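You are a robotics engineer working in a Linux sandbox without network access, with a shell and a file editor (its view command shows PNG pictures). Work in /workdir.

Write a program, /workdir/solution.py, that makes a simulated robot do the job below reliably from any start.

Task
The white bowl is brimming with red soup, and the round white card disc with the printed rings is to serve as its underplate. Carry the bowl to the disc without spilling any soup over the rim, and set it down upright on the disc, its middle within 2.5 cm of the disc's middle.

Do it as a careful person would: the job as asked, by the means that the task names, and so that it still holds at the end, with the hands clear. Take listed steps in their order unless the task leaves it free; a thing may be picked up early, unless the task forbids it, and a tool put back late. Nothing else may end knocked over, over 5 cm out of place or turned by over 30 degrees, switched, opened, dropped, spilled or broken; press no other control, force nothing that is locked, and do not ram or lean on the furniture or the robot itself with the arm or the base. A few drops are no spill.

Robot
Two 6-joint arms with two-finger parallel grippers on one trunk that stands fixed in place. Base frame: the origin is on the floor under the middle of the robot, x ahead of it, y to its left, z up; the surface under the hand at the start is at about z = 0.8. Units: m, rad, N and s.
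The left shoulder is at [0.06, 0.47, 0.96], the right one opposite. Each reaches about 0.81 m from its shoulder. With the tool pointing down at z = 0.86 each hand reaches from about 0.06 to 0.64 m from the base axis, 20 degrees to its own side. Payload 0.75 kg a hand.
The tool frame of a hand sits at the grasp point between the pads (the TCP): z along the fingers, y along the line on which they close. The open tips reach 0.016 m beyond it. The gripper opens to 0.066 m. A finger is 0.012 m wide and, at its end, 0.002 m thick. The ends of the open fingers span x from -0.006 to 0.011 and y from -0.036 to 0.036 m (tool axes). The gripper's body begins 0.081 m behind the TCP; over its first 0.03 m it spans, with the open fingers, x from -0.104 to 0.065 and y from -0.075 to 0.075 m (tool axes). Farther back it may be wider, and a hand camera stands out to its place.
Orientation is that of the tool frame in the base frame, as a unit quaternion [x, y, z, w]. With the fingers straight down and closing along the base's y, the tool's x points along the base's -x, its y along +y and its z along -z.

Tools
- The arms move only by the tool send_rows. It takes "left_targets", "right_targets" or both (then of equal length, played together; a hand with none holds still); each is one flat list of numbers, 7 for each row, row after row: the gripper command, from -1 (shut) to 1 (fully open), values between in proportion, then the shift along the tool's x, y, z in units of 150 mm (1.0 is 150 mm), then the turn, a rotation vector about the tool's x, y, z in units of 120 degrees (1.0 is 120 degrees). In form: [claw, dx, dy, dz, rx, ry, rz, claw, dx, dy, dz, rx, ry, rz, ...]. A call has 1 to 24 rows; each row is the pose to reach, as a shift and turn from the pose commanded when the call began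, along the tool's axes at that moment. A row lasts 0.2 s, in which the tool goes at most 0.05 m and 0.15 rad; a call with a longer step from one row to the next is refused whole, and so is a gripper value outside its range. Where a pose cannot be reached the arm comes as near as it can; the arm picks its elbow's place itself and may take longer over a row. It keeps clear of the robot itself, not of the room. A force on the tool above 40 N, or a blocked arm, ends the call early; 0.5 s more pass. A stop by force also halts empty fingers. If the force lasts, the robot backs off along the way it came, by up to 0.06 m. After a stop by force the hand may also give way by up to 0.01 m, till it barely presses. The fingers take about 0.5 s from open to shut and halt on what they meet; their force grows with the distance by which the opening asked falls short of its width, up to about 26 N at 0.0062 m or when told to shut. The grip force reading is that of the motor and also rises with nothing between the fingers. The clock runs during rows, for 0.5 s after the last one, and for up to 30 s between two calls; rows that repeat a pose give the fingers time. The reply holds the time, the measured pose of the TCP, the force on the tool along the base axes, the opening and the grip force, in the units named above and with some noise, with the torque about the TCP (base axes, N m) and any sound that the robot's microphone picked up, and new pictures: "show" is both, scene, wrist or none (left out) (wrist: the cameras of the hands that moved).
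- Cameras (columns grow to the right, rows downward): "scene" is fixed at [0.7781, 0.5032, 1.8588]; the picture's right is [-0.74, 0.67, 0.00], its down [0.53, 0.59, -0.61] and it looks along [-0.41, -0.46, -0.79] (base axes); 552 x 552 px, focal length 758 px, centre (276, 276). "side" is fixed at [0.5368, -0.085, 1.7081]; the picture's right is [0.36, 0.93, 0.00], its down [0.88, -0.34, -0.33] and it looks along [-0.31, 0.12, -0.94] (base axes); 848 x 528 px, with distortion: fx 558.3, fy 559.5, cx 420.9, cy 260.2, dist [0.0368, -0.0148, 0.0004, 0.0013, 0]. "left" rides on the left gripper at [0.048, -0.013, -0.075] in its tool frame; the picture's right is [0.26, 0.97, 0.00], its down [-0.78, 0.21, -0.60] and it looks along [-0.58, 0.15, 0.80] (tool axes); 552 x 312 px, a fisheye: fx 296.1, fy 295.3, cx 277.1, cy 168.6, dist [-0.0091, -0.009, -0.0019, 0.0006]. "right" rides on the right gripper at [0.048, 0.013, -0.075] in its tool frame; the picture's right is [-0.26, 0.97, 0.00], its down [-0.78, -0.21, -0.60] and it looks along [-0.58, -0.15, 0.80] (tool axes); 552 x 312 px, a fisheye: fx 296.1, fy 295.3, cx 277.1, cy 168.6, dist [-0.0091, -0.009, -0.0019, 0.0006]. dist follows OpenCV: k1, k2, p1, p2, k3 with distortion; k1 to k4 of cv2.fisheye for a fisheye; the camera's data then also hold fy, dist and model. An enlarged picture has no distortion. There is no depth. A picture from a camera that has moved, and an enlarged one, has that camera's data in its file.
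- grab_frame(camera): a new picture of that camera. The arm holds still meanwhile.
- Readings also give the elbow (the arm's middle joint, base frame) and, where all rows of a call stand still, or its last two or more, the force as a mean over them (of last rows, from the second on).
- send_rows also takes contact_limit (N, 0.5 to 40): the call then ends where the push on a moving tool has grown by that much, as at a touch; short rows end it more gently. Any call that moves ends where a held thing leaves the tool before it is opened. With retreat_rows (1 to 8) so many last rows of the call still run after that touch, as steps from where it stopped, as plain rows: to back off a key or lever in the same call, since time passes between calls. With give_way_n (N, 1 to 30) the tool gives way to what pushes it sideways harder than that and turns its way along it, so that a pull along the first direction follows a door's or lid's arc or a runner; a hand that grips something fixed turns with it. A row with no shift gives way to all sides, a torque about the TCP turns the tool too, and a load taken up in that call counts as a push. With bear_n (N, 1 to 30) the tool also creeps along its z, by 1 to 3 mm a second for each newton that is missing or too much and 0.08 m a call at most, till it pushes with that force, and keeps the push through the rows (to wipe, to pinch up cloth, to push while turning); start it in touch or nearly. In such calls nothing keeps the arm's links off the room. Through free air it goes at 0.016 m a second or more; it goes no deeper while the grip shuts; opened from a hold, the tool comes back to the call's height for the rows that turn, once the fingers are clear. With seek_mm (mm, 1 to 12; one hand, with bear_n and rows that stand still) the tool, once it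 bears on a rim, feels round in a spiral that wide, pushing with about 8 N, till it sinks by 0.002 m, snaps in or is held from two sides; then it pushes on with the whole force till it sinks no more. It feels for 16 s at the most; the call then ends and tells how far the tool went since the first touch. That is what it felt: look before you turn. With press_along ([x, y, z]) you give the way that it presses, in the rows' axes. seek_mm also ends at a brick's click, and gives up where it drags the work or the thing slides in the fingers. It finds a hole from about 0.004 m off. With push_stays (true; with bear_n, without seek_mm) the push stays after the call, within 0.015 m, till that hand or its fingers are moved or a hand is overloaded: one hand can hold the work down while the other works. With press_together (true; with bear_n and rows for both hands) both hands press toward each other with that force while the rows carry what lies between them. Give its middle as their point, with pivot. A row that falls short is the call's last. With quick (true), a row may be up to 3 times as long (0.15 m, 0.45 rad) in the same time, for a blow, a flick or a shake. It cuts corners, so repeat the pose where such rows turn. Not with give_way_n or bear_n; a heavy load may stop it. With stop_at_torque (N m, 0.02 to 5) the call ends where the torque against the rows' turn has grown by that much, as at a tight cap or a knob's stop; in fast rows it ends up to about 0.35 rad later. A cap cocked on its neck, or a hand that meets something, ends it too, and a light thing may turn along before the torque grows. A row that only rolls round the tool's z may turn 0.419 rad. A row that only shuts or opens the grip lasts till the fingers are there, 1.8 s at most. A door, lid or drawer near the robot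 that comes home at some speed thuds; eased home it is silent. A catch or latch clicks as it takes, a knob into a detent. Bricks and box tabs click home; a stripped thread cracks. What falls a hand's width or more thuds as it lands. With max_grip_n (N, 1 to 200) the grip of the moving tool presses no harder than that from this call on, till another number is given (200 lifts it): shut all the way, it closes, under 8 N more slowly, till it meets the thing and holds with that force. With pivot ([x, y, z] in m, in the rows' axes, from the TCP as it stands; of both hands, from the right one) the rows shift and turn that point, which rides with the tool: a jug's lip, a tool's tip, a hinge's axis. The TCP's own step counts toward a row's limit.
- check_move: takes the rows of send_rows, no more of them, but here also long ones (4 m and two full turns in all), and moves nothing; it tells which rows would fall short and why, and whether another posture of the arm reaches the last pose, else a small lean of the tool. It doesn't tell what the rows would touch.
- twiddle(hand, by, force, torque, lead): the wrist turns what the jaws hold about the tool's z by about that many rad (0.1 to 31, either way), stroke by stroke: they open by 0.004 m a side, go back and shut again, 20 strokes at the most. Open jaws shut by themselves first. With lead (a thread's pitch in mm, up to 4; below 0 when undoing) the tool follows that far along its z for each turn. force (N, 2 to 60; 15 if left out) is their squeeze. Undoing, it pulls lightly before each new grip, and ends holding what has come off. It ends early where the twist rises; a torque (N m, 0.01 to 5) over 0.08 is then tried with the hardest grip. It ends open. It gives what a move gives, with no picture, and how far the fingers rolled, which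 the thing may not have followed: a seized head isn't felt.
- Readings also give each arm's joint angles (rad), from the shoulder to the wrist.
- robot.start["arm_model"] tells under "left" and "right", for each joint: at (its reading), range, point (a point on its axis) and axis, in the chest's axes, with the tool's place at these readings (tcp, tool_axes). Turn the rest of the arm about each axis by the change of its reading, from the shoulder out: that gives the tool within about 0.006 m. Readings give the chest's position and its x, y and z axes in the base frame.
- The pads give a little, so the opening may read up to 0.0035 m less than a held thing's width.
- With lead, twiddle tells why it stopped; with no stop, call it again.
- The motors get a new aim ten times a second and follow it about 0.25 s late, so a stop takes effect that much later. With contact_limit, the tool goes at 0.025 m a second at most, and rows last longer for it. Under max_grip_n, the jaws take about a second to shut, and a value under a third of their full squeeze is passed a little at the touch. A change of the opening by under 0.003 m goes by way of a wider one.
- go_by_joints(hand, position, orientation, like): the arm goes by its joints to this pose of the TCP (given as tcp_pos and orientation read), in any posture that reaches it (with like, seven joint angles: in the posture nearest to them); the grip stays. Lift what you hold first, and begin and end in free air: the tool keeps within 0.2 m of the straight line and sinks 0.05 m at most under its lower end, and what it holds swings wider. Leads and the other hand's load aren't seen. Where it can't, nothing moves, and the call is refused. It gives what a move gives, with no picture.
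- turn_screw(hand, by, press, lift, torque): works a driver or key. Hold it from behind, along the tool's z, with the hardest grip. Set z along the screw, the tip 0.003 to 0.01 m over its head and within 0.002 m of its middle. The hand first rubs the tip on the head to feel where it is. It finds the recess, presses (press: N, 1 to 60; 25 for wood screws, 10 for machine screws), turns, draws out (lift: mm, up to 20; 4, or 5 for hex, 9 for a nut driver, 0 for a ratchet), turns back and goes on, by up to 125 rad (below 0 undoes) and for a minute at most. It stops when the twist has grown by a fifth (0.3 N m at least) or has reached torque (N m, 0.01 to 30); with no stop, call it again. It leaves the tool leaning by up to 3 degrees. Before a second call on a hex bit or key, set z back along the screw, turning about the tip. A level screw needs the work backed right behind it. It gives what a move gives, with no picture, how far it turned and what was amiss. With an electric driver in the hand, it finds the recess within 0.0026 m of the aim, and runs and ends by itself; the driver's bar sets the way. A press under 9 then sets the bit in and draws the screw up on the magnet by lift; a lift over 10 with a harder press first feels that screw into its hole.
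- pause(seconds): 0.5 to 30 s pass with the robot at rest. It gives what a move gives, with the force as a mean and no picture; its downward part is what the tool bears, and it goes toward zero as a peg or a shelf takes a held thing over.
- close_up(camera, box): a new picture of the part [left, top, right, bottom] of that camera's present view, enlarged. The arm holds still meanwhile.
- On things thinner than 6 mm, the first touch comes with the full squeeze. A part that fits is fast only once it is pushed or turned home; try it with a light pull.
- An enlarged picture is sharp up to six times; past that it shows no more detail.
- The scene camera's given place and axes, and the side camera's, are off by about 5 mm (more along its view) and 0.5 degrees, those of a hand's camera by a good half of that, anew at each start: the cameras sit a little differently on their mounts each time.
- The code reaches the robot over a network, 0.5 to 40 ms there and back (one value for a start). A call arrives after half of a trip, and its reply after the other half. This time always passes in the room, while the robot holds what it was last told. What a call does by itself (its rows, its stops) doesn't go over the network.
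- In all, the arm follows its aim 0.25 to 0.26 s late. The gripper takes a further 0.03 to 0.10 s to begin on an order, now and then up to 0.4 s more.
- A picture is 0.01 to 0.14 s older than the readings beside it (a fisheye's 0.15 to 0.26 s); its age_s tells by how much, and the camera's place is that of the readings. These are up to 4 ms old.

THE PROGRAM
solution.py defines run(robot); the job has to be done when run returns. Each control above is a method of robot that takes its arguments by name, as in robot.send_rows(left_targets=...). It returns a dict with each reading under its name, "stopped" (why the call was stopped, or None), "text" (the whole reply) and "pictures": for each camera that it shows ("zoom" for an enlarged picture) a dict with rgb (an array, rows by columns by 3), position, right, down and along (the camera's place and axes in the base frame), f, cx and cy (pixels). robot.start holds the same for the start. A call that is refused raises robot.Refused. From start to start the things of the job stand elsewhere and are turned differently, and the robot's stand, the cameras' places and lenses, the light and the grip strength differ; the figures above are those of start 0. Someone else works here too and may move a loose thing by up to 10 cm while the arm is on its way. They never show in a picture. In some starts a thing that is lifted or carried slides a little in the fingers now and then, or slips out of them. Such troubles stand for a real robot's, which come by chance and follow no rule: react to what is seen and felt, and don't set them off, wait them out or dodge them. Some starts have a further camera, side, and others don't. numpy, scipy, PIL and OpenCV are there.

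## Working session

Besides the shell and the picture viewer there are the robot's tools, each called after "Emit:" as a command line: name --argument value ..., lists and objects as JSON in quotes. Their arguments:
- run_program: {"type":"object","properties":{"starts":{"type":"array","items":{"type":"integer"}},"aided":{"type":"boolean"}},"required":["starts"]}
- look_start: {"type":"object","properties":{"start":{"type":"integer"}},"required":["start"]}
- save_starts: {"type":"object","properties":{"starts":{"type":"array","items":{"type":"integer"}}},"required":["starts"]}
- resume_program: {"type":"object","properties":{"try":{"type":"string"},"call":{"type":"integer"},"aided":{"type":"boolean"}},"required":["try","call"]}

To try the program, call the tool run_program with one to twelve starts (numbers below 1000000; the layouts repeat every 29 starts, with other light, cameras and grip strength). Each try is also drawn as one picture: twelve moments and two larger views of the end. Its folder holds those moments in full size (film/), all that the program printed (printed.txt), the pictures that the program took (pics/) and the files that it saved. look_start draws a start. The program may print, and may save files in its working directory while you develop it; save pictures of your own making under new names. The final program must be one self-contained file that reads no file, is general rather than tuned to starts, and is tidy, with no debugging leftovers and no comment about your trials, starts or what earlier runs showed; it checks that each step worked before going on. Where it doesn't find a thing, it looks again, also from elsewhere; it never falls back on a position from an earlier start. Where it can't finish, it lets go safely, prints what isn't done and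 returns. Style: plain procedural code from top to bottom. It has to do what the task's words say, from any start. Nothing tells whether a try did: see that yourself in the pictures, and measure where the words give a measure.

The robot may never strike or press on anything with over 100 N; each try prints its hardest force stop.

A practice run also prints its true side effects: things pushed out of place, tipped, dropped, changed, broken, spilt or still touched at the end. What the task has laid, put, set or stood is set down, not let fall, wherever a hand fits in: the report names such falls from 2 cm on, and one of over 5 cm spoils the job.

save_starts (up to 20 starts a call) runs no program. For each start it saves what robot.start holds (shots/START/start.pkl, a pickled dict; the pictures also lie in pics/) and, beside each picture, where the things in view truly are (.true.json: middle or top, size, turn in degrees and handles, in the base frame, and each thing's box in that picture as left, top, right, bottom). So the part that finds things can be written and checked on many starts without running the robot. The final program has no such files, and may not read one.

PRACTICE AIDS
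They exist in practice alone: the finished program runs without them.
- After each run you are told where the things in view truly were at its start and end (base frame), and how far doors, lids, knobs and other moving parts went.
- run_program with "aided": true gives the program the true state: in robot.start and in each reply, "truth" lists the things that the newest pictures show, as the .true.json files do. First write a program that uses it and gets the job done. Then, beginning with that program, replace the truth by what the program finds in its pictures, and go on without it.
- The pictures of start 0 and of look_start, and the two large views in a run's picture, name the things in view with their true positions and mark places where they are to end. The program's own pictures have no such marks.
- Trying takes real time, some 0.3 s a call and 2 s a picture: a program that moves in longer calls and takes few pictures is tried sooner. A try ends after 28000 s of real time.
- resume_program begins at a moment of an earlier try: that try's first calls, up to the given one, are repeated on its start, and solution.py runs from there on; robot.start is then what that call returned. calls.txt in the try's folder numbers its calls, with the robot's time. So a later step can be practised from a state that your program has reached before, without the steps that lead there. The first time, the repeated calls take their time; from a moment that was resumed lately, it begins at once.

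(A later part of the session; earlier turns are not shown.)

View /workdir/runs/021_start17/film.png

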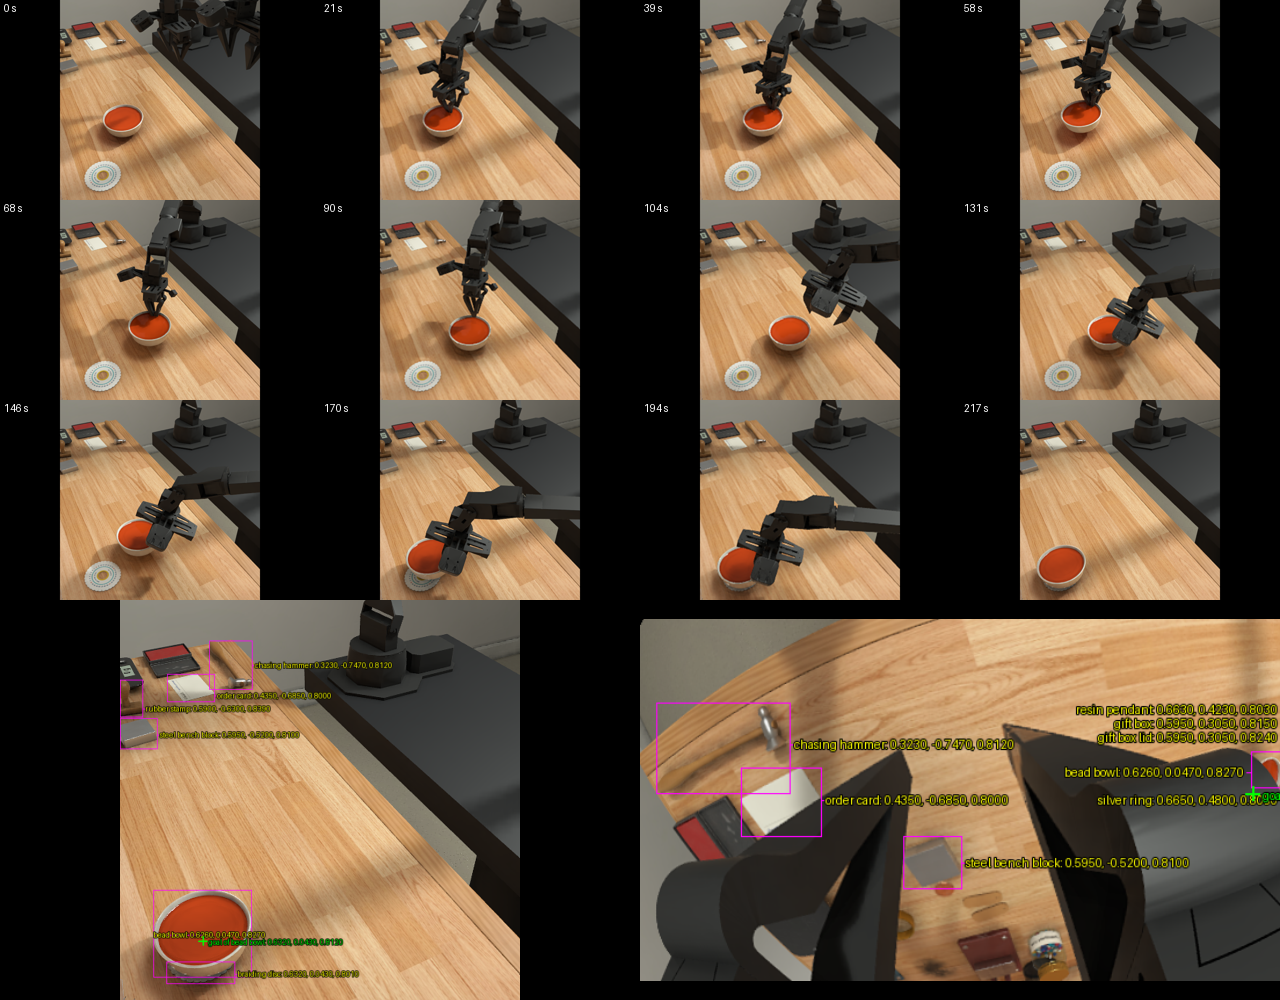

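```bash
cd /workdir && grep -B1 -A1 STOPPED runs/021_start17/log.txt | cut -c1-170; grep -vE "^look|standing" runs/021_start17/log.txt | tail -17 | cut -c1-175
```

```text
touch r t24 z844.5 el71 lag [ 0.3 -0. -0. ] F3 op5.8/4 | [517 -90 826] 0 -78.0
STOPPED stopped in row 17 (right hand): the held thing left the tool; the commanded pose is now the measured one
laid r t31 z838.5 el83 lag [-1.7 1. -0.7] F17 op3.9/4 | [517 -91 826] 0 -80.0
--
touch l t114 z844.4 el59 lag [-0.1 0.1 0.1] F21 op5.7/5 | [468 -7 826] 0 -65.0
STOPPED stopped in row 17 (left hand): the held thing left the tool; the commanded pose is now the measured one
laid l t120 z837.9 el72 lag [-2.2 1. -0.8] F26 op3.8/4 | [470 -6 826] 0 -65.0
lift l t135 z843.1 el73 lag [-2.9 0.1 -0.5] F17 op3.6/32 | n 35 41 tilt [ 0.1 -0.5] c [ 2.2 -53. 2.6] [ -0.4 -16.6] at [469 -7 857] | [471 -7 830] 1 -65.0
lift l t138 z848.3 el72 lag [-2.9 0.3 -0.8] F20 op3.6/34 | n 35 41 tilt [ 0.1 -0.2] c [ 2.6 -53.1 2.9] [ -0.5 -16.4] at [469 -7 862] | [471 -7 836] 0 -65.0
lift l t141 z852.6 el73 lag [-2.8 0.1 -0.3] F20 op3.6/33 | n 36 40 tilt [ 0. -0.1] c [ 2.5 -53.5 2.8] [ -0.5 -16.7] at [469 -7 867] | [471 -7 840] 0 -65.0
plan [0.625 0.049 0.802] None
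carry l t146 z853.7 el67 lag [-0.1 -0. -0.7] F17 op3.6/34 | n 36 40 tilt [ 0. -0.4] c [ 2.6 -53.2 2.5] [ -0.6 -16.8] at [506 9 868] | [509 9 841] 0 -58.0
carry l t150 z853.1 el60 lag [-0. -0.3 -0.3] F26 op3.6/33 | n 36 36 tilt [0.1 0.2] c [ 2.7 -53.1 2.7] [ -0.6 -16.6] at [544 20 867] | [547 20 841] 0 -55.0
carry l t157 z849.7 el55 lag [-0.1 0.7 -1. ] F5 op3.6/33 | n 35 33 tilt [ 0.2 -0.5] c [ 2.5 -52.8 2.9] [ -0.6 -16.8] at [563 28 863] | [565 28 837] 0 -54.0
carry l t163 z850.2 el50 lag [-0.3 0.5 -1. ] F16 op3.6/33 | n 35 36 tilt [ 0. -0.6] c [ 2.7 -53. 2.8] [ -0.6 -16.7] at [581 35 864] | [583 36 837] 0 -52.0
carry l t170 z850.1 el44 lag [-0.4 0.8 -1. ] F8 op3.6/33 | n 35 37 tilt [-0. -0.4] c [ 2.7 -53.1 2.9] [ -0.5 -16.7] at [598 40 864] | [600 40 838] 0 -50.0
carry l t176 z851.6 el40 lag [-0.3 0.6 -0.8] F5 op3.6/33 | n 36 36 tilt [-0.2 -0.3] c [ 2.7 -53. 2.8] [ -0.6 -16.8] at [610 44 865] | [612 45 839] 0 -49.0
carry l t183 z847.1 el35 lag [-0.6 1. -0.9] F15 op3.6/33 | n 36 30 tilt [-0.4 -0.1] c [ 2.8 -53.2 2.6] [ -0.6 -17. ] at [620 47 861] | [622 48 835] 1 -48.0
lower l t186 z843.8 el35 lag [-0.7 1.3 -1.3] F6 op3.6/34 | n 36 32 tilt [-0.3 -0.1] c [ 3.2 -53.3 2.4] [ -0.7 -17. ] at [620 47 858] | [623 49 831] 0 -48.0
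lower l t189 z839.9 el35 lag [-0.4 0.7 -1. ] F30 op3.6/33 | n 36 34 tilt [-0.2 -0.4] c [ 2.8 -53. 2.3] [ -0.7 -16.8] at [620 48 854] | [623 49 827] 0 -48.0
lower l t192 z839.1 el35 lag [-0.2 0.9 -1.1] F27 op3.6/33 | n 36 35 tilt [-0.1 0. ] c [ 2.3 -53.2 1.9] [ -0.6 -16.7] at [622 48 854] | [624 48 827] 0 -48.0
lower l t195 z839.2 el34 lag [-0.3 1.5 -1.4] F6 op3.6/33 | n 36 33 tilt [-0. 0.2] c [ 2.7 -52.8 2.2] [ -0.7 -16.8] at [623 47 854] | [626 47 827] 1 -48.0
open l t199 z839.1 el33 lag [-0.7 2.3 -1.8] F32 op11.8/0 | [626 47 827] 0 -48.0
SURVEY [0.624 0.046 0.851] [0.627 0.044 0.802] miss 3.8
```

Emit:
run_program --starts '[3,8,11,14,20,21,23,37]' --aided true

```text
start 3: the program ran to its end; ended at 107 s after 95 calls; force stops 0; side effects: none; picture: runs/022_start3/film.png
truly, at the start (base frame, m): bead bowl middle [0.259, -0.057, 0.826], turned 136.0 degrees; braiding disc middle [0.515, 0.055, 0.801], turned 179.0 degrees; gift box lid middle [0.545, 0.355, 0.824], turned -86.0 degrees; gift box middle [0.545, 0.355, 0.815], turned -86.0 degrees; dip dish middle [0.655, 0.3, 0.815], turned -90.0 degrees; copper wire reel middle [0.64, 0.385, 0.81], turned -90.0 degrees; tweezers middle [0.712, 0.157, 0.803], turned -90.0 degrees; tweezer leg middle [0.723, 0.159, 0.803], turned to -0.0 degrees (shut 0.0, open 8.0); head pin bag middle [0.731, 0.105, 0.803], turned -90.0 degrees; crimp tube packet middle [0.703, 0.032, 0.804], turned -90.0 degrees; resin pendant middle [0.613, 0.473, 0.803], turned -30.0 degrees; crimp bead packet middle [0.695, -0.046, 0.802], turned -90.0 degrees; silver bangle middle [0.545, 0.53, 0.804], turned -90.0 degrees; eye pin bag middle [0.718, -0.108, 0.801], turned -90.0 degrees
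truly, at the end (base frame, m): bead bowl middle [0.516, 0.052, 0.827], turned 164.0 degrees; braiding disc middle [0.516, 0.054, 0.801], turned 179.0 degrees; spray bottle middle [0.305, 0.625, 0.935], turned -180.0 degrees; gift box lid middle [0.545, 0.355, 0.824], turned -86.0 degrees; sponge middle [0.415, 0.625, 0.816]; chasing hammer middle [0.273, -0.697, 0.812], turned 88.0 degrees; steel bench block middle [0.545, -0.47, 0.81], turned -85.0 degrees; gift box middle [0.545, 0.355, 0.815], turned -86.0 degrees; order card middle [0.385, -0.635, 0.8], turned -87.0 degrees; rubber stamp middle [0.54, -0.58, 0.839], turned -10.0 degrees; silver bangle middle [0.545, 0.53, 0.804], turned -90.0 degrees; measuring jug middle [0.335, 0.77, 0.872], turned 110.0 degrees; resin pendant middle [0.613, 0.473, 0.803], turned -30.0 degrees; copper blank middle [0.615, -0.475, 0.801], turned -90.0 degrees; silver ring middle [0.615, 0.53, 0.803], turned -90.0 degrees; copper wire reel middle [0.64, 0.385, 0.81], turned -90.0 degrees
truly, parts that move: tweezer leg turns from 0 (shut) to 8 (open) degrees: -0 at the start, -0 to -0 on the way, -0 at the end; dark bracelet last link turns from 0 (shut) to 100 (open) degrees: -0 at the start, -0 to -0 on the way, -0 at the end; eye pin bag zip turns from 0 (shut) to 80 (open) degrees: -0 at the start, -0 to -0 on the way, -0 at the end
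The bowl stands on the disc, about 3 mm from its middle.

start 8: the program ran to its end; ended at 194 s after 182 calls; force stops 0; side effects: none; picture: runs/022_start8/film.png
truly, at the start (base frame, m): bead bowl middle [0.449, -0.158, 0.826], turned -83.0 degrees; braiding disc middle [0.504, 0.073, 0.801], turned 33.0 degrees; steel bench block middle [0.545, -0.42, 0.81], turned -85.0 degrees
truly, at the end (base frame, m): bead bowl middle [0.506, 0.073, 0.827], turned -73.0 degrees; braiding disc middle [0.505, 0.072, 0.801], turned 33.0 degrees; chasing hammer middle [0.273, -0.647, 0.812], turned 88.0 degrees; order card middle [0.385, -0.585, 0.8], turned -87.0 degrees; gift box lid middle [0.545, 0.405, 0.824], turned -86.0 degrees; rubber stamp middle [0.54, -0.53, 0.839], turned -10.0 degrees; gift box middle [0.545, 0.405, 0.815], turned -86.0 degrees; steel bench block middle [0.545, -0.42, 0.81], turned -85.0 degrees; silver bangle middle [0.545, 0.58, 0.804], turned -90.0 degrees; copper blank middle [0.615, -0.425, 0.801], turned -90.0 degrees; resin pendant middle [0.613, 0.523, 0.803], turned -30.0 degrees; copper wire reel middle [0.64, 0.435, 0.81], turned -90.0 degrees; silver ring middle [0.615, 0.58, 0.803], turned -90.0 degrees; ink pad middle [0.39, -0.735, 0.808], turned 0.0 degrees; dip dish middle [0.655, 0.35, 0.815], turned -90.0 degrees
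truly, parts that move: spray bottle trigger turns from 0 (shut) to 20 (open) degrees: -0 at the start, -0 to -0 on the way, -0 at the end; eye pin bag zip turns from 0 (shut) to 80 (open) degrees: -0 at the start, -0 to -0 on the way, -0 at the end; dark bracelet last link turns from 0 (shut) to 100 (open) degrees: -0 at the start, -0 to -0 on the way, -0 at the end; earring hook turns from 0 (shut) to 80 (open) degrees: 0 at the start, 0 to 0 on the way, 0 at the end; tweezer leg turns from 0 (shut) to 8 (open) degrees: -0 at the start, -0 to -0 on the way, -0 at the end
The bowl stands on the disc, about 1 mm from its middle.

start 11: the program ran to its end; ended at 316 s after 280 calls; force stops 0; side effects: none; picture: runs/022_start11/film.png
truly, at the start (base frame, m): bead bowl middle [0.369, -0.291, 0.826], turned -9.0 degrees; braiding disc middle [0.465, 0.094, 0.801], turned -115.0 degrees; steel bench block middle [0.545, -0.52, 0.81], turned -85.0 degrees; copper blank middle [0.615, -0.525, 0.801], turned -90.0 degrees; leather tag middle [0.662, -0.474, 0.801], turned -96.0 degrees; gift box lid middle [0.545, 0.305, 0.824], turned -86.0 degrees; rubber stamp middle [0.54, -0.63, 0.839], turned -10.0 degrees; gift box middle [0.545, 0.305, 0.815], turned -86.0 degrees; eye pin bag middle [0.718, -0.158, 0.801], turned -90.0 degrees; leather tag middle [0.7, -0.47, 0.801], turned -82.0 degrees
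truly, at the end (base frame, m): bead bowl middle [0.466, 0.095, 0.827], turned 29.0 degrees; braiding disc middle [0.468, 0.092, 0.801], turned -115.0 degrees; spray bottle middle [0.305, 0.575, 0.935], turned -180.0 degrees; sponge middle [0.415, 0.575, 0.816]; gift box lid middle [0.545, 0.305, 0.824], turned -86.0 degrees; silver bangle middle [0.545, 0.48, 0.804], turned -90.0 degrees; measuring jug middle [0.335, 0.72, 0.872], turned 110.0 degrees; gift box middle [0.545, 0.305, 0.815], turned -86.0 degrees; steel bench block middle [0.545, -0.52, 0.81], turned -85.0 degrees; chasing hammer middle [0.273, -0.747, 0.812], turned 88.0 degrees; order card middle [0.385, -0.685, 0.8], turned -87.0 degrees; rubber stamp middle [0.54, -0.63, 0.839], turned -10.0 degrees; resin pendant middle [0.613, 0.423, 0.803], turned -30.0 degrees; silver ring middle [0.615, 0.48, 0.803], turned -90.0 degrees; copper blank middle [0.615, -0.525, 0.801], turned -90.0 degrees; copper wire reel middle [0.64, 0.335, 0.81], turned -90.0 degrees
truly, parts that move: eye pin bag zip turns from 0 (shut) to 80 (open) degrees: -0 at the start, -0 to -0 on the way, -0 at the end; dark bracelet last link turns from 0 (shut) to 100 (open) degrees: -0 at the start, -0 to -0 on the way, -0 at the end; tweezer leg turns from 0 (shut) to 8 (open) degrees: -0 at the start, -0 to -0 on the way, -0 at the end; head pin bag zip turns from 0 (shut) to 80 (open) degrees: -0 at the start, -0 to -0 on the way, -0 at the end; amber bracelet first link turns from 0 (shut) to 100 (open) degrees: -0 at the start, -0 to -0 on the way, -0 at the end
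The bowl stands on the disc, about 1 mm from its middle.

start 14: the program ran to its end; ended at 196 s after 176 calls; force stops 0; side effects: none; picture: runs/022_start14/film.png
truly, at the start (base frame, m): bead bowl middle [0.455, -0.067, 0.826], turned 11.0 degrees; braiding disc middle [0.571, 0.071, 0.801], turned 52.0 degrees; gift box lid middle [0.595, 0.355, 0.824], turned -86.0 degrees; gift box middle [0.595, 0.355, 0.815], turned -86.0 degrees; dip dish middle [0.705, 0.3, 0.815], turned -90.0 degrees
truly, at the end (base frame, m): bead bowl middle [0.574, 0.07, 0.827], turned 36.0 degrees; braiding disc middle [0.573, 0.07, 0.801], turned 52.0 degrees; spray bottle middle [0.355, 0.625, 0.935], turned 180.0 degrees; chasing hammer middle [0.323, -0.697, 0.812], turned 88.0 degrees; sponge middle [0.465, 0.625, 0.816]; order card middle [0.435, -0.635, 0.8], turned -87.0 degrees; gift box lid middle [0.595, 0.355, 0.824], turned -86.0 degrees; steel bench block middle [0.595, -0.47, 0.81], turned -85.0 degrees; gift box middle [0.595, 0.355, 0.815], turned -86.0 degrees; rubber stamp middle [0.59, -0.58, 0.839], turned -10.0 degrees; silver bangle middle [0.595, 0.53, 0.804], turned -90.0 degrees; measuring jug middle [0.385, 0.77, 0.872], turned 110.0 degrees
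truly, parts that move: spray bottle trigger turns from 0 (shut) to 20 (open) degrees: -0 at the start, -0 to -0 on the way, -0 at the end; tweezer leg turns from 0 (shut) to 8 (open) degrees: -0 at the start, -0 to -0 on the way, -0 at the end; dark bracelet last link turns from 0 (shut) to 100 (open) degrees: -0 at the start, -0 to -0 on the way, -0 at the end; eye pin bag zip turns from 0 (shut) to 80 (open) degrees: -0 at the start, -0 to -0 on the way, -0 at the end; head pin bag zip turns from 0 (shut) to 80 (open) degrees: -0 at the start, -0 to -0 on the way, -0 at the end
The bowl stands on the disc, about 3 mm from its middle.

start 20: the program ran to its end; ended at 136 s after 121 calls; force stops 0; side effects: none; picture: runs/022_start20/film.png
truly, at the start (base frame, m): bead bowl middle [0.354, -0.295, 0.826], turned 61.0 degrees; braiding disc middle [0.491, 0.047, 0.801], turned 92.0 degrees; steel bench block middle [0.545, -0.52, 0.81], turned -85.0 degrees; gift box lid middle [0.545, 0.305, 0.824], turned -86.0 degrees; gift box middle [0.545, 0.305, 0.815], turned -86.0 degrees; crimp tube packet middle [0.703, -0.018, 0.804], turned -90.0 degrees; crimp bead packet middle [0.695, -0.096, 0.802], turned -90.0 degrees; copper blank middle [0.615, -0.525, 0.801], turned -90.0 degrees; dip dish middle [0.655, 0.25, 0.815], turned -90.0 degrees; head pin bag middle [0.731, 0.055, 0.803], turned -90.0 degrees; leather tag middle [0.662, -0.474, 0.801], turned -96.0 degrees; tweezers middle [0.712, 0.107, 0.803], turned -90.0 degrees; rubber stamp middle [0.54, -0.63, 0.839], turned -10.0 degrees; drop earring middle [0.72, -0.071, 0.806], turned -90.0 degrees; tweezer leg middle [0.723, 0.109, 0.803], turned to -0.0 degrees (shut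 0.0, open 8.0); order card middle [0.385, -0.685, 0.8], turned -87.0 degrees
truly, at the end (base frame, m): bead bowl middle [0.494, 0.048, 0.827], turned 77.0 degrees; braiding disc middle [0.492, 0.049, 0.801], turned 92.0 degrees; spray bottle middle [0.305, 0.575, 0.935], turned 180.0 degrees; sponge middle [0.415, 0.575, 0.816]; gift box lid middle [0.545, 0.305, 0.824], turned -86.0 degrees; silver bangle middle [0.545, 0.48, 0.804], turned -90.0 degrees; gift box middle [0.545, 0.305, 0.815], turned -86.0 degrees; steel bench block middle [0.545, -0.52, 0.81], turned -85.0 degrees; measuring jug middle [0.335, 0.72, 0.872], turned 110.0 degrees; chasing hammer middle [0.273, -0.747, 0.812], turned 88.0 degrees; order card middle [0.385, -0.685, 0.8], turned -87.0 degrees; resin pendant middle [0.613, 0.423, 0.803], turned -30.0 degrees; silver ring middle [0.615, 0.48, 0.803], turned -90.0 degrees; copper blank middle [0.615, -0.525, 0.801], turned -90.0 degrees; copper wire reel middle [0.64, 0.335, 0.81], turned -90.0 degrees
truly, parts that move: tweezer leg turns from 0 (shut) to 8 (open) degrees: -0 at the start, -0 to -0 on the way, -0 at the end; eye pin bag zip turns from 0 (shut) to 80 (open) degrees: -0 at the start, -0 to -0 on the way, -0 at the end; dark bracelet last link turns from 0 (shut) to 100 (open) degrees: -0 at the start, -0 to -0 on the way, -0 at the end; earring hook turns from 0 (shut) to 80 (open) degrees: 0 at the start, 0 to 0 on the way, 0 at the end; head pin bag zip turns from 0 (shut) to 80 (open) degrees: -0 at the start, -0 to -0 on the way, -0 at the end; green bag zip turns from 0 (shut) to 80 (open) degrees: -0 at the start, -0 to -0 on the way, -0 at the end
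The bowl stands on the disc, about 2 mm from its middle.

start 21: the program ran to its end; ended at 142 s after 125 calls; force stops 0; side effects: none; picture: runs/022_start21/film.png
truly, at the start (base frame, m): bead bowl middle [0.454, -0.054, 0.826], turned 1.0 degrees; braiding disc middle [0.648, 0.108, 0.801], turned -94.0 degrees; gift box lid middle [0.595, 0.355, 0.824], turned -86.0 degrees; gift box middle [0.595, 0.355, 0.815], turned -86.0 degrees
truly, at the end (base frame, m): bead bowl middle [0.658, 0.106, 0.827], turned 18.0 degrees; braiding disc middle [0.649, 0.107, 0.801], turned -94.0 degrees; spray bottle middle [0.355, 0.625, 0.935], turned -180.0 degrees; chasing hammer middle [0.323, -0.697, 0.812], turned 88.0 degrees; sponge middle [0.465, 0.625, 0.816]; gift box lid middle [0.595, 0.355, 0.824], turned -86.0 degrees; order card middle [0.435, -0.635, 0.8], turned -87.0 degrees; gift box middle [0.595, 0.355, 0.815], turned -86.0 degrees; steel bench block middle [0.595, -0.47, 0.81], turned -85.0 degrees; silver bangle middle [0.595, 0.53, 0.804], turned -90.0 degrees; rubber stamp middle [0.59, -0.58, 0.839], turned -10.0 degrees; resin pendant middle [0.663, 0.473, 0.803], turned -30.0 degrees
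truly, parts that move: spray bottle trigger turns from 0 (shut) to 20 (open) degrees: -0 at the start, -0 to -0 on the way, -0 at the end; tweezer leg turns from 0 (shut) to 8 (open) degrees: -0 at the start, -0 to -0 on the way, -0 at the end; dark bracelet last link turns from 0 (shut) to 100 (open) degrees: -0 at the start, -0 to -0 on the way, -0 at the end; eye pin bag zip turns from 0 (shut) to 80 (open) degrees: -0 at the start, -0 to -0 on the way, -0 at the end; head pin bag zip turns from 0 (shut) to 80 (open) degrees: -0 at the start, -0 to -0 on the way, -0 at the end; earring hook turns from 0 (shut) to 80 (open) degrees: 0 at the start, 0 to 0 on the way, 0 at the end; amber bracelet first link turns from 0 (shut) to 100 (open) degrees: -0 at the start, -0 to -0 on the way, -0 at the end; amber bracelet second link turns from 0 (shut) to 100 (open) degrees: -0 at the start, -0 to -0 on the way, -0 at the end
The bowl stands on the disc, about 8 mm from its middle.

start 23: the program ran to its end; ended at 196 s after 182 calls; force stops 0; side effects: none; picture: runs/022_start23/film.png
truly, at the start (base frame, m): bead bowl middle [0.519, -0.19, 0.826], turned 30.0 degrees; braiding disc middle [0.552, 0.047, 0.801], turned -83.0 degrees; gift box lid middle [0.595, 0.305, 0.824], turned -86.0 degrees; gift box middle [0.595, 0.305, 0.815], turned -86.0 degrees; dip dish middle [0.705, 0.25, 0.815], turned -90.0 degrees
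truly, at the end (base frame, m): bead bowl middle [0.556, 0.047, 0.827], turned 55.0 degrees; braiding disc middle [0.554, 0.046, 0.801], turned -83.0 degrees; chasing hammer middle [0.323, -0.747, 0.812], turned 88.0 degrees; gift box lid middle [0.595, 0.305, 0.824], turned -86.0 degrees; silver bangle middle [0.595, 0.48, 0.804], turned -90.0 degrees; steel bench block middle [0.595, -0.52, 0.81], turned -85.0 degrees; gift box middle [0.595, 0.305, 0.815], turned -86.0 degrees; order card middle [0.435, -0.685, 0.8], turned -87.0 degrees; rubber stamp middle [0.59, -0.63, 0.839], turned -10.0 degrees; resin pendant middle [0.663, 0.423, 0.803], turned -30.0 degrees
truly, parts that move: eye pin bag zip turns from 0 (shut) to 80 (open) degrees: -0 at the start, -0 to -0 on the way, -0 at the end; dark bracelet last link turns from 0 (shut) to 100 (open) degrees: -0 at the start, -0 to -0 on the way, -0 at the end; green bag zip turns from 0 (shut) to 80 (open) degrees: -0 at the start, -0 to -0 on the way, -0 at the end; earring hook turns from 0 (shut) to 80 (open) degrees: 0 at the start, 0 to 0 on the way, 0 at the end; tweezer leg turns from 0 (shut) to 8 (open) degrees: -0 at the start, -0 to -0 on the way, -0 at the end; head pin bag zip turns from 0 (shut) to 80 (open) degrees: -0 at the start, -0 to -0 on the way, -0 at the end
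The bowl stands on the disc, about 3 mm from its middle.

start 37: the program ran to its end; ended at 197 s after 186 calls; force stops 0; side effects: spilled 7 ml or g; spilled 7 ml, and the words allow no drop; something was spilt; picture: runs/022_start37/film.png
truly, at the start (base frame, m): bead bowl middle [0.449, -0.158, 0.826], turned -83.0 degrees; braiding disc middle [0.504, 0.073, 0.801], turned 33.0 degrees; ink pad middle [0.39, -0.735, 0.808], turned 0.0 degrees; chasing hammer middle [0.273, -0.647, 0.812], turned 88.0 degrees; order card middle [0.385, -0.585, 0.8], turned -87.0 degrees; kitchen scale tare button middle [0.504, -0.755, 0.819], slid to -0.0 (shut 0.0, open 0.002); kitchen scale middle [0.59, -0.7, 0.809], turned -90.0 degrees; rubber stamp middle [0.54, -0.53, 0.839], turned -10.0 degrees
truly, at the end (base frame, m): bead bowl middle [0.511, 0.069, 0.827], turned -70.0 degrees; braiding disc middle [0.508, 0.07, 0.801], turned 33.0 degrees; spray bottle trigger middle [0.342, 0.675, 1.025], turned to -0.0 degrees (shut 0.0, open 20.0); spray bottle middle [0.305, 0.675, 0.935], turned -180.0 degrees; chasing hammer middle [0.273, -0.647, 0.812], turned 88.0 degrees; gift box lid middle [0.545, 0.405, 0.824], turned -86.0 degrees; order card middle [0.385, -0.585, 0.8], turned -87.0 degrees; gift box middle [0.545, 0.405, 0.815], turned -86.0 degrees; rubber stamp middle [0.54, -0.53, 0.839], turned -10.0 degrees; steel bench block middle [0.545, -0.42, 0.81], turned -85.0 degrees; sponge middle [0.415, 0.675, 0.816]; copper blank middle [0.615, -0.425, 0.801], turned -90.0 degrees; copper wire reel middle [0.64, 0.435, 0.81], turned -90.0 degrees; silver ring middle [0.615, 0.58, 0.803], turned -90.0 degrees; dip dish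 middle [0.655, 0.35, 0.815], turned -90.0 degrees
truly, parts that move: kitchen scale tare button slides from 0 (shut) to 2 (open) mm: -0 at the start, -0 to -0 on the way, -0 at the end; spray bottle trigger turns from 0 (shut) to 20 (open) degrees: -0 at the start, -0 to -0 on the way, -0 at the end; eye pin bag zip turns from 0 (shut) to 80 (open) degrees: -0 at the start, -0 to -0 on the way, -0 at the end; dark bracelet last link turns from 0 (shut) to 100 (open) degrees: -0 at the start, -0 to -0 on the way, -0 at the end; earring hook turns from 0 (shut) to 80 (open) degrees: 0 at the start, 0 to 0 on the way, 0 at the end; tweezer leg turns from 0 (shut) to 8 (open) degrees: -0 at the start, -0 to -0 on the way, -0 at the end
The bowl stands on the disc, about 8 mm from its middle.
```

```bash
cd /workdir && python3 sm.py 022; grep -vE "^look|standing" runs/022_start37/log.txt | cut -c1-175
```

```text
022_start11 t1/1 l2/1 h0/1 [r op3.7/33 cx5.0 el141] t2/3 l1/1 h0/0 [r op3.7/32 cx5.3 el135] t2/2 l2/1 h0/1 [r op3.7/33 cx5.2 el127] t-8/5 l-1/1 h0/1 [l op3.6/33 cx9.9 el91] esttilt1.9 Fmax22 elmin91 nmin29/26 tilt3 z0..18 downs4 refits*2 GRIP GAVE*2 plan*4 miss 394.5,344.1,293.0,125.6,0.8
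022_start14 t-1/0 l-1/2 h-2/3 [l op3.9/22 cx4.7 el59] t-1/1 l0/1 h-1/0 [l op4.9/22 cx5.1 el62] esttilt1.4 Fmax33 elmin59 nmin38/35 tilt2 z11..16 downs4 GRIP GAVE*1 plan*2 miss 179.4,143.0,3.5
022_start20 t0/3 l-1/1 h-1/1 [r op4.7/33 cx1.2 el143] esttilt1.1 Fmax27 elmin49 nmin38/37 tilt1 z14..17 downs1 plan*1 miss 366.6,2.2
022_start21 t2/2 l1/1 h1/2 [l op4.6/33 cx0.5 el59] esttilt2.3 Fmax35 elmin36 nmin31/26 tilt3 z14..20 downs1 STOPPED*1 plan*1 miss 248.3,8.0
022_start23 t0/0 l-1/1 h0/1 [r op4.5/33 cx2.2 el100] t-2/2 l-2/1 h-1/2 [l op4.0/33 cx5.4 el79] esttilt1.4 Fmax21 elmin61 nmin29/23 tilt2 z14..17 downs2 STOPPED*2 refits*3 plan*2 miss 237.6,126.3,3.0
022_start3 t1/0 l1/2 h0/1 [l op5.0/26 cx1.2 el92] esttilt1.4 Fmax22 elmin76 nmin33/27 tilt3 z12..17 downs1 STOPPED*1 plan*1 miss 280.6,2.9
022_start37 t-2/2 l-3/2 h-3/3 [r op4.6/33 cx-3.7 el109] t-1/1 l-1/1 h0/1 [l op4.4/33 cx5.2 el82] esttilt1.7 Fmax22 elmin82 nmin32/23 tilt2 z11..17 downs2 STOPPED*1 refits*3 plan*2 miss 239.1,132.9,8.2
022_start8 t-3/1 l-5/3 h-1/1 [r op4.5/33 cx-3.9 el109] t-2/2 l-3/1 h0/2 [l op3.7/32 cx8.1 el82] esttilt1.6 Fmax24 elmin81 nmin32/24 tilt2 z11..18 downs4 refits*1 plan*2 miss 238.6,125.9,1.1
SURVEY [ 0.446 -0.158 0.851] [0.501 0.075 0.802] miss 239.1
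h100 r t16 z935.2 el109 lag [ 0.1 -0.1 -0.3] F7 op66.0/0 | n 56 60 tilt [ 0.3 -0.1] c [ 1. 59.7 106.8] [-6. 14.6] at [ 453 -164 847] | [ 449 -158 826] 0 -83.0
h45 r t19 z883.8 el110 lag [ 0. -0.1 0.1] F7 op66.0/0 | n 56 65 tilt [ 0. -0.2] c [-0.1 56.5 53.1] [-0.5 15.6] at [ 458 -167 849] | [ 449 -158 826] 0 -83.0
down r t23 z841.9 el100 lag [-0.3 -0.4 0.1] F15 op32.1/0 | n 56 46 tilt [-0. -0.] c [ 3.9 53.7 -0.7] [0.1 6.7] at [ 459 -168 849] | [ 449 -158 826] 0 -83.0
touch r t26 z841.9 el100 lag [-0.3 -0.4 0.3] F7 op7.1/23 | [ 450 -156 826] 0 -85.0
laid r t30 z839.7 el108 lag [-2. 0.6 -0.5] F16 op5.4/2 | [ 452 -155 826] 0 -88.0
held r t37 z839.5 el109 lag [-1.7 -0. 0.2] F3 op4.6/33 | n 37 47 tilt [ 0.4 -0. ] c [-3.7 56.6 6.7] [ 0.1 16. ] at [ 465 -170 849] | [ 453 -158 826] 0 -91.0
lift r t40 z839.8 el109 lag [-2.5 -0.1 0.3] F13 op4.6/32 | n 37 47 tilt [0.5 0.1] c [-3.7 56.5 6.4] [ 0. 15.8] at [ 464 -171 849] | [ 452 -158 826] 0 -91.0
lift r t42 z841.5 el109 lag [-2.7 -0.2 -0. ] F9 op4.6/33 | n 37 45 tilt [-0.2 0.8] c [-4.2 56.5 6.8] [-0.3 16.2] at [ 462 -173 850] | [ 450 -160 826] 1 -92.0
lift r t45 z843.8 el109 lag [-2.8 -0.3 -0.1] F15 op4.6/33 | n 37 46 tilt [-0. 0.6] c [-4.2 56.4 7.1] [-0.2 16.6] at [ 464 -173 852] | [ 452 -160 829] 1 -92.0
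lift r t48 z846.4 el109 lag [-2.9 -0.4 -0. ] F15 op4.6/33 | n 37 46 tilt [0.3 0.7] c [-4.2 56.7 7.2] [-0.2 16.6] at [ 464 -174 855] | [ 453 -162 832] 1 -92.0
lift r t51 z850.3 el109 lag [-2.9 -0.3 -0.1] F17 op4.6/33 | n 37 45 tilt [0.2 0.3] c [-4.5 56.6 7.2] [-0.5 16.6] at [ 465 -174 859] | [ 453 -161 836] 0 -92.0
lift r t54 z854.4 el109 lag [-2.9 -0.3 -0.1] F15 op4.6/33 | n 38 46 tilt [0.4 0.1] c [-4.5 56.3 7.6] [-0.2 16.6] at [ 464 -173 863] | [ 453 -161 840] 0 -92.0
plan [0.516 0.06 0.8 ] [ 0.42 -0.03]
carry r t59 z854.3 el106 lag [-0.8 -0.7 -0.3] F15 op4.6/33 | n 38 45 tilt [-0.1 0.1] c [-4. 56.5 7.5] [-0.3 16.7] at [ 452 -140 863] | [ 440 -126 840] 1 -95.0
carry r t63 z856.4 el103 lag [-0.6 -1.2 0.1] F9 op4.5/34 | n 34 33 tilt [ 0.4 -1.4] c [-5.7 56. 13. ] [-0.8 16.4] at [ 442 -104 859] | [430 -91 837] 1 -93.0
carry r t67 z862.8 el96 lag [-0.9 -1. 0.3] F14 op4.5/33 | n 34 27 tilt [-0.3 -0.4] c [-5.7 56.4 13.9] [-0.8 16.1] at [430 -64 864] | [418 -52 842] 2 -90.0
carry r t72 z864.1 el90 lag [-1. -0.9 -0. ] F15 op4.5/33 | n 35 27 tilt [ 0.3 -0. ] c [-6. 56.2 14.5] [-0.4 15.8] at [420 -31 864] | [407 -20 843] 2 -87.0
refits [(35, 22), (33, 19), (33, 18), (35, 23), (34, 23), (34, 17)]
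lower r t77 z854.8 el90 lag [-1.1 -0.3 -0.2] F2 op4.5/33 | n 35 23 tilt [0.7 0.7] c [-6.2 56.5 15. ] [ 0. 15.6] at [419 -31 854] | [406 -21 833] 2 -87.0
refits [(36, 22), (34, 18), (36, 23), (34, 18), (36, 26)]
lower r t83 z851.3 el91 lag [-0.9 -0.4 -0.2] F1 op4.5/33 | n 36 26 tilt [0.2 0.2] c [-5.7 56.5 15.3] [ 0.1 15.9] at [420 -29 851] | [406 -18 830] 2 -87.0
lower r t86 z847.5 el91 lag [-0.8 -0.6 0.3] F4 op4.5/33 | n 37 26 tilt [0.3 0.1] c [-6.2 56.1 14.7] [ 0. 15.9] at [420 -29 847] | [406 -18 826] 2 -87.0
lower r t88 z845.9 el91 lag [-0.7 -0.5 -0.1] F12 op4.3/33 | n 37 24 tilt [ 0.8 -0.8] c [-6.3 56. 13.1] [ 0.8 15. ] at [419 -29 847] | [406 -17 826] 1 -87.0
refits [(37, 23), (34, 20), (37, 24)]
lower r t92 z845.0 el91 lag [-0.5 -0.3 -0.5] F15 op4.3/33 | n 37 24 tilt [ 1.4 -1. ] c [-6.2 56. 12.8] [ 1.5 14.7] at [419 -28 847] | [407 -16 826] 0 -87.0
open r t96 z843.4 el91 lag [-0.8 -0.2 -0.2] F7 op11.6/0 | [407 -16 826] 0 -87.0
SURVEY [ 0.42 -0.032 0.849] [0.517 0.059 0.8 ] miss 132.9
h100 l t112 z940.4 el76 lag [ 0.7 -0.3 -0.4] F16 op66.3/0 | n 74 62 tilt [0.4 0.1] c [ -0.7 -36.2 103.1] [ -1.6 -15.4] at [406 -19 851] | [407 -16 826] 0 -87.0
h45 l t115 z888.8 el83 lag [ 0.7 0.4 -0.6] F6 op66.3/0 | n 58 51 tilt [0.4 0.2] c [ -3.9 -52.7 54.9] [ 0.2 -15.7] at [408 -17 851] | [407 -16 826] 0 -87.0
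down l t119 z843.6 el70 lag [ 0.4 0.1 -0.1] F17 op31.7/0 | n 51 41 tilt [0.2 0.1] c [ 3.8 -54. -0.8] [-0.1 -6.5] at [409 -16 851] | [407 -16 826] 0 -87.0
touch l t122 z843.5 el71 lag [ 0.5 -0. 0.1] F6 op6.4/20 | [408 -17 826] 0 -88.0
STOPPED stopped in row 19 (left hand): the held thing left the tool; the commanded pose is now the measured one
laid l t128 z839.5 el82 lag [-1.6 0.9 -0.5] F20 op4.8/5 | [408 -18 826] 0 -89.0
held l t134 z839.8 el82 lag [-1.4 0.5 -0.2] F15 op4.4/33 | n 33 37 tilt [0.3 0.1] c [ 5.2 -55.8 4. ] [ 0. -15.8] at [410 -17 852] | [407 -18 826] 0 -89.0
lift l t137 z840.3 el82 lag [-2. 0.2 -0. ] F14 op4.3/33 | n 34 37 tilt [ 0.3 -0.2] c [ 5.5 -56. 4.2] [ 0.2 -15.6] at [408 -17 852] | [405 -17 826] 0 -89.0
lift l t140 z841.0 el82 lag [-2.3 0.2 -0. ] F17 op4.3/33 | n 35 37 tilt [ 0.2 -0.7] c [ 5.3 -55.8 4.7] [ 0.1 -15.5] at [407 -16 852] | [403 -16 826] 1 -89.0
lift l t143 z842.3 el82 lag [-2.6 0.3 -0.7] F19 op4.4/33 | n 35 37 tilt [-0. -0.7] c [ 5.3 -55.7 4.6] [ 0.1 -15.8] at [406 -17 853] | [402 -17 827] 1 -89.0
lift l t146 z843.9 el82 lag [-2.8 0.3 -0.7] F14 op4.4/33 | n 34 38 tilt [-0. -0.6] c [ 5.6 -55.8 4.8] [ 0.1 -15.9] at [405 -18 855] | [402 -18 829] 1 -89.0
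lift l t149 z849.0 el82 lag [-2.8 0.4 -0.7] F18 op4.4/33 | n 33 37 tilt [ 0.1 -0.2] c [ 5.5 -55.5 4.8] [ 0.1 -15.9] at [406 -18 861] | [402 -19 834] 0 -89.0
lift l t152 z853.9 el83 lag [-2.6 0.1 0.1] F22 op4.4/32 | n 32 37 tilt [0.1 0.1] c [ 5.3 -55.4 4.5] [ -0.1 -16. ] at [405 -17 866] | [402 -19 840] 0 -89.0
plan [0.513 0.067 0.801] None
carry l t157 z852.2 el84 lag [-2.5 0. -0.5] F14 op4.4/34 | n 34 38 tilt [-0. -0.2] c [ 5.1 -55.9 4.7] [ 0.2 -15.8] at [438 12 864] | [434 11 838] 0 -80.0
carry l t162 z856.5 el82 lag [ 0.2 -0.5 -0.2] F15 op4.4/33 | n 33 39 tilt [ 0.2 -0.4] c [ 5.1 -55.9 4.6] [ 0.3 -16. ] at [475 42 868] | [472 40 842] 1 -74.0
carry l t166 z856.9 el82 lag [-2.7 0.4 -0.7] F16 op4.4/33 | n 34 29 tilt [0.1 0.1] c [ 5.5 -55.9 4.4] [ 0.5 -16. ] at [507 74 869] | [505 72 843] 0 -70.0
lower l t170 z847.2 el82 lag [-0.2 0.5 -1.2] F12 op4.4/33 | n 34 39 tilt [ 0. -0.7] c [ 5.7 -55.8 4.3] [ 0.5 -16.2] at [507 75 858] | [504 74 833] 1 -70.0
lower l t172 z846.5 el82 lag [ 0.1 0.2 -0.7] F4 op4.4/33 | n 34 34 tilt [-0.2 0.2] c [ 5.5 -56. 4.3] [ 0.3 -16.2] at [510 73 859] | [507 71 833] 1 -70.0
lower l t175 z842.9 el82 lag [ 0.1 0.4 -1.1] F5 op4.4/33 | n 32 34 tilt [-0.3 0.1] c [ 5.3 -56. 4.4] [ 0.4 -16.1] at [510 73 855] | [507 72 829] 1 -70.0
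lower l t178 z840.6 el82 lag [ 0.3 0.1 -0.6] F7 op4.4/33 | n 33 36 tilt [-0.1 0. ] c [ 5.4 -55.8 4.4] [ 0.4 -16. ] at [511 73 853] | [507 71 827] 1 -70.0
lower l t181 z840.5 el82 lag [ 0.6 0.2 -0.6] F12 op4.3/32 | n 32 35 tilt [-0.2 0.4] c [ 5.5 -55.6 4.5] [ 0.6 -16.3] at [511 72 853] | [508 70 827] 1 -70.0
lower l t184 z840.1 el82 lag [ 0.7 0.4 -1. ] F13 op4.3/33 | n 33 35 tilt [-0.1 0.6] c [ 5.6 -56. 4.3] [ 0.6 -16. ] at [512 72 853] | [509 69 827] 1 -70.0
open l t187 z837.3 el82 lag [ 0.3 0.5 -0.6] F12 op12.1/0 | [511 69 827] 0 -70.0
SURVEY [0.513 0.072 0.851] [0.507 0.077 0.802] miss 8.2
```

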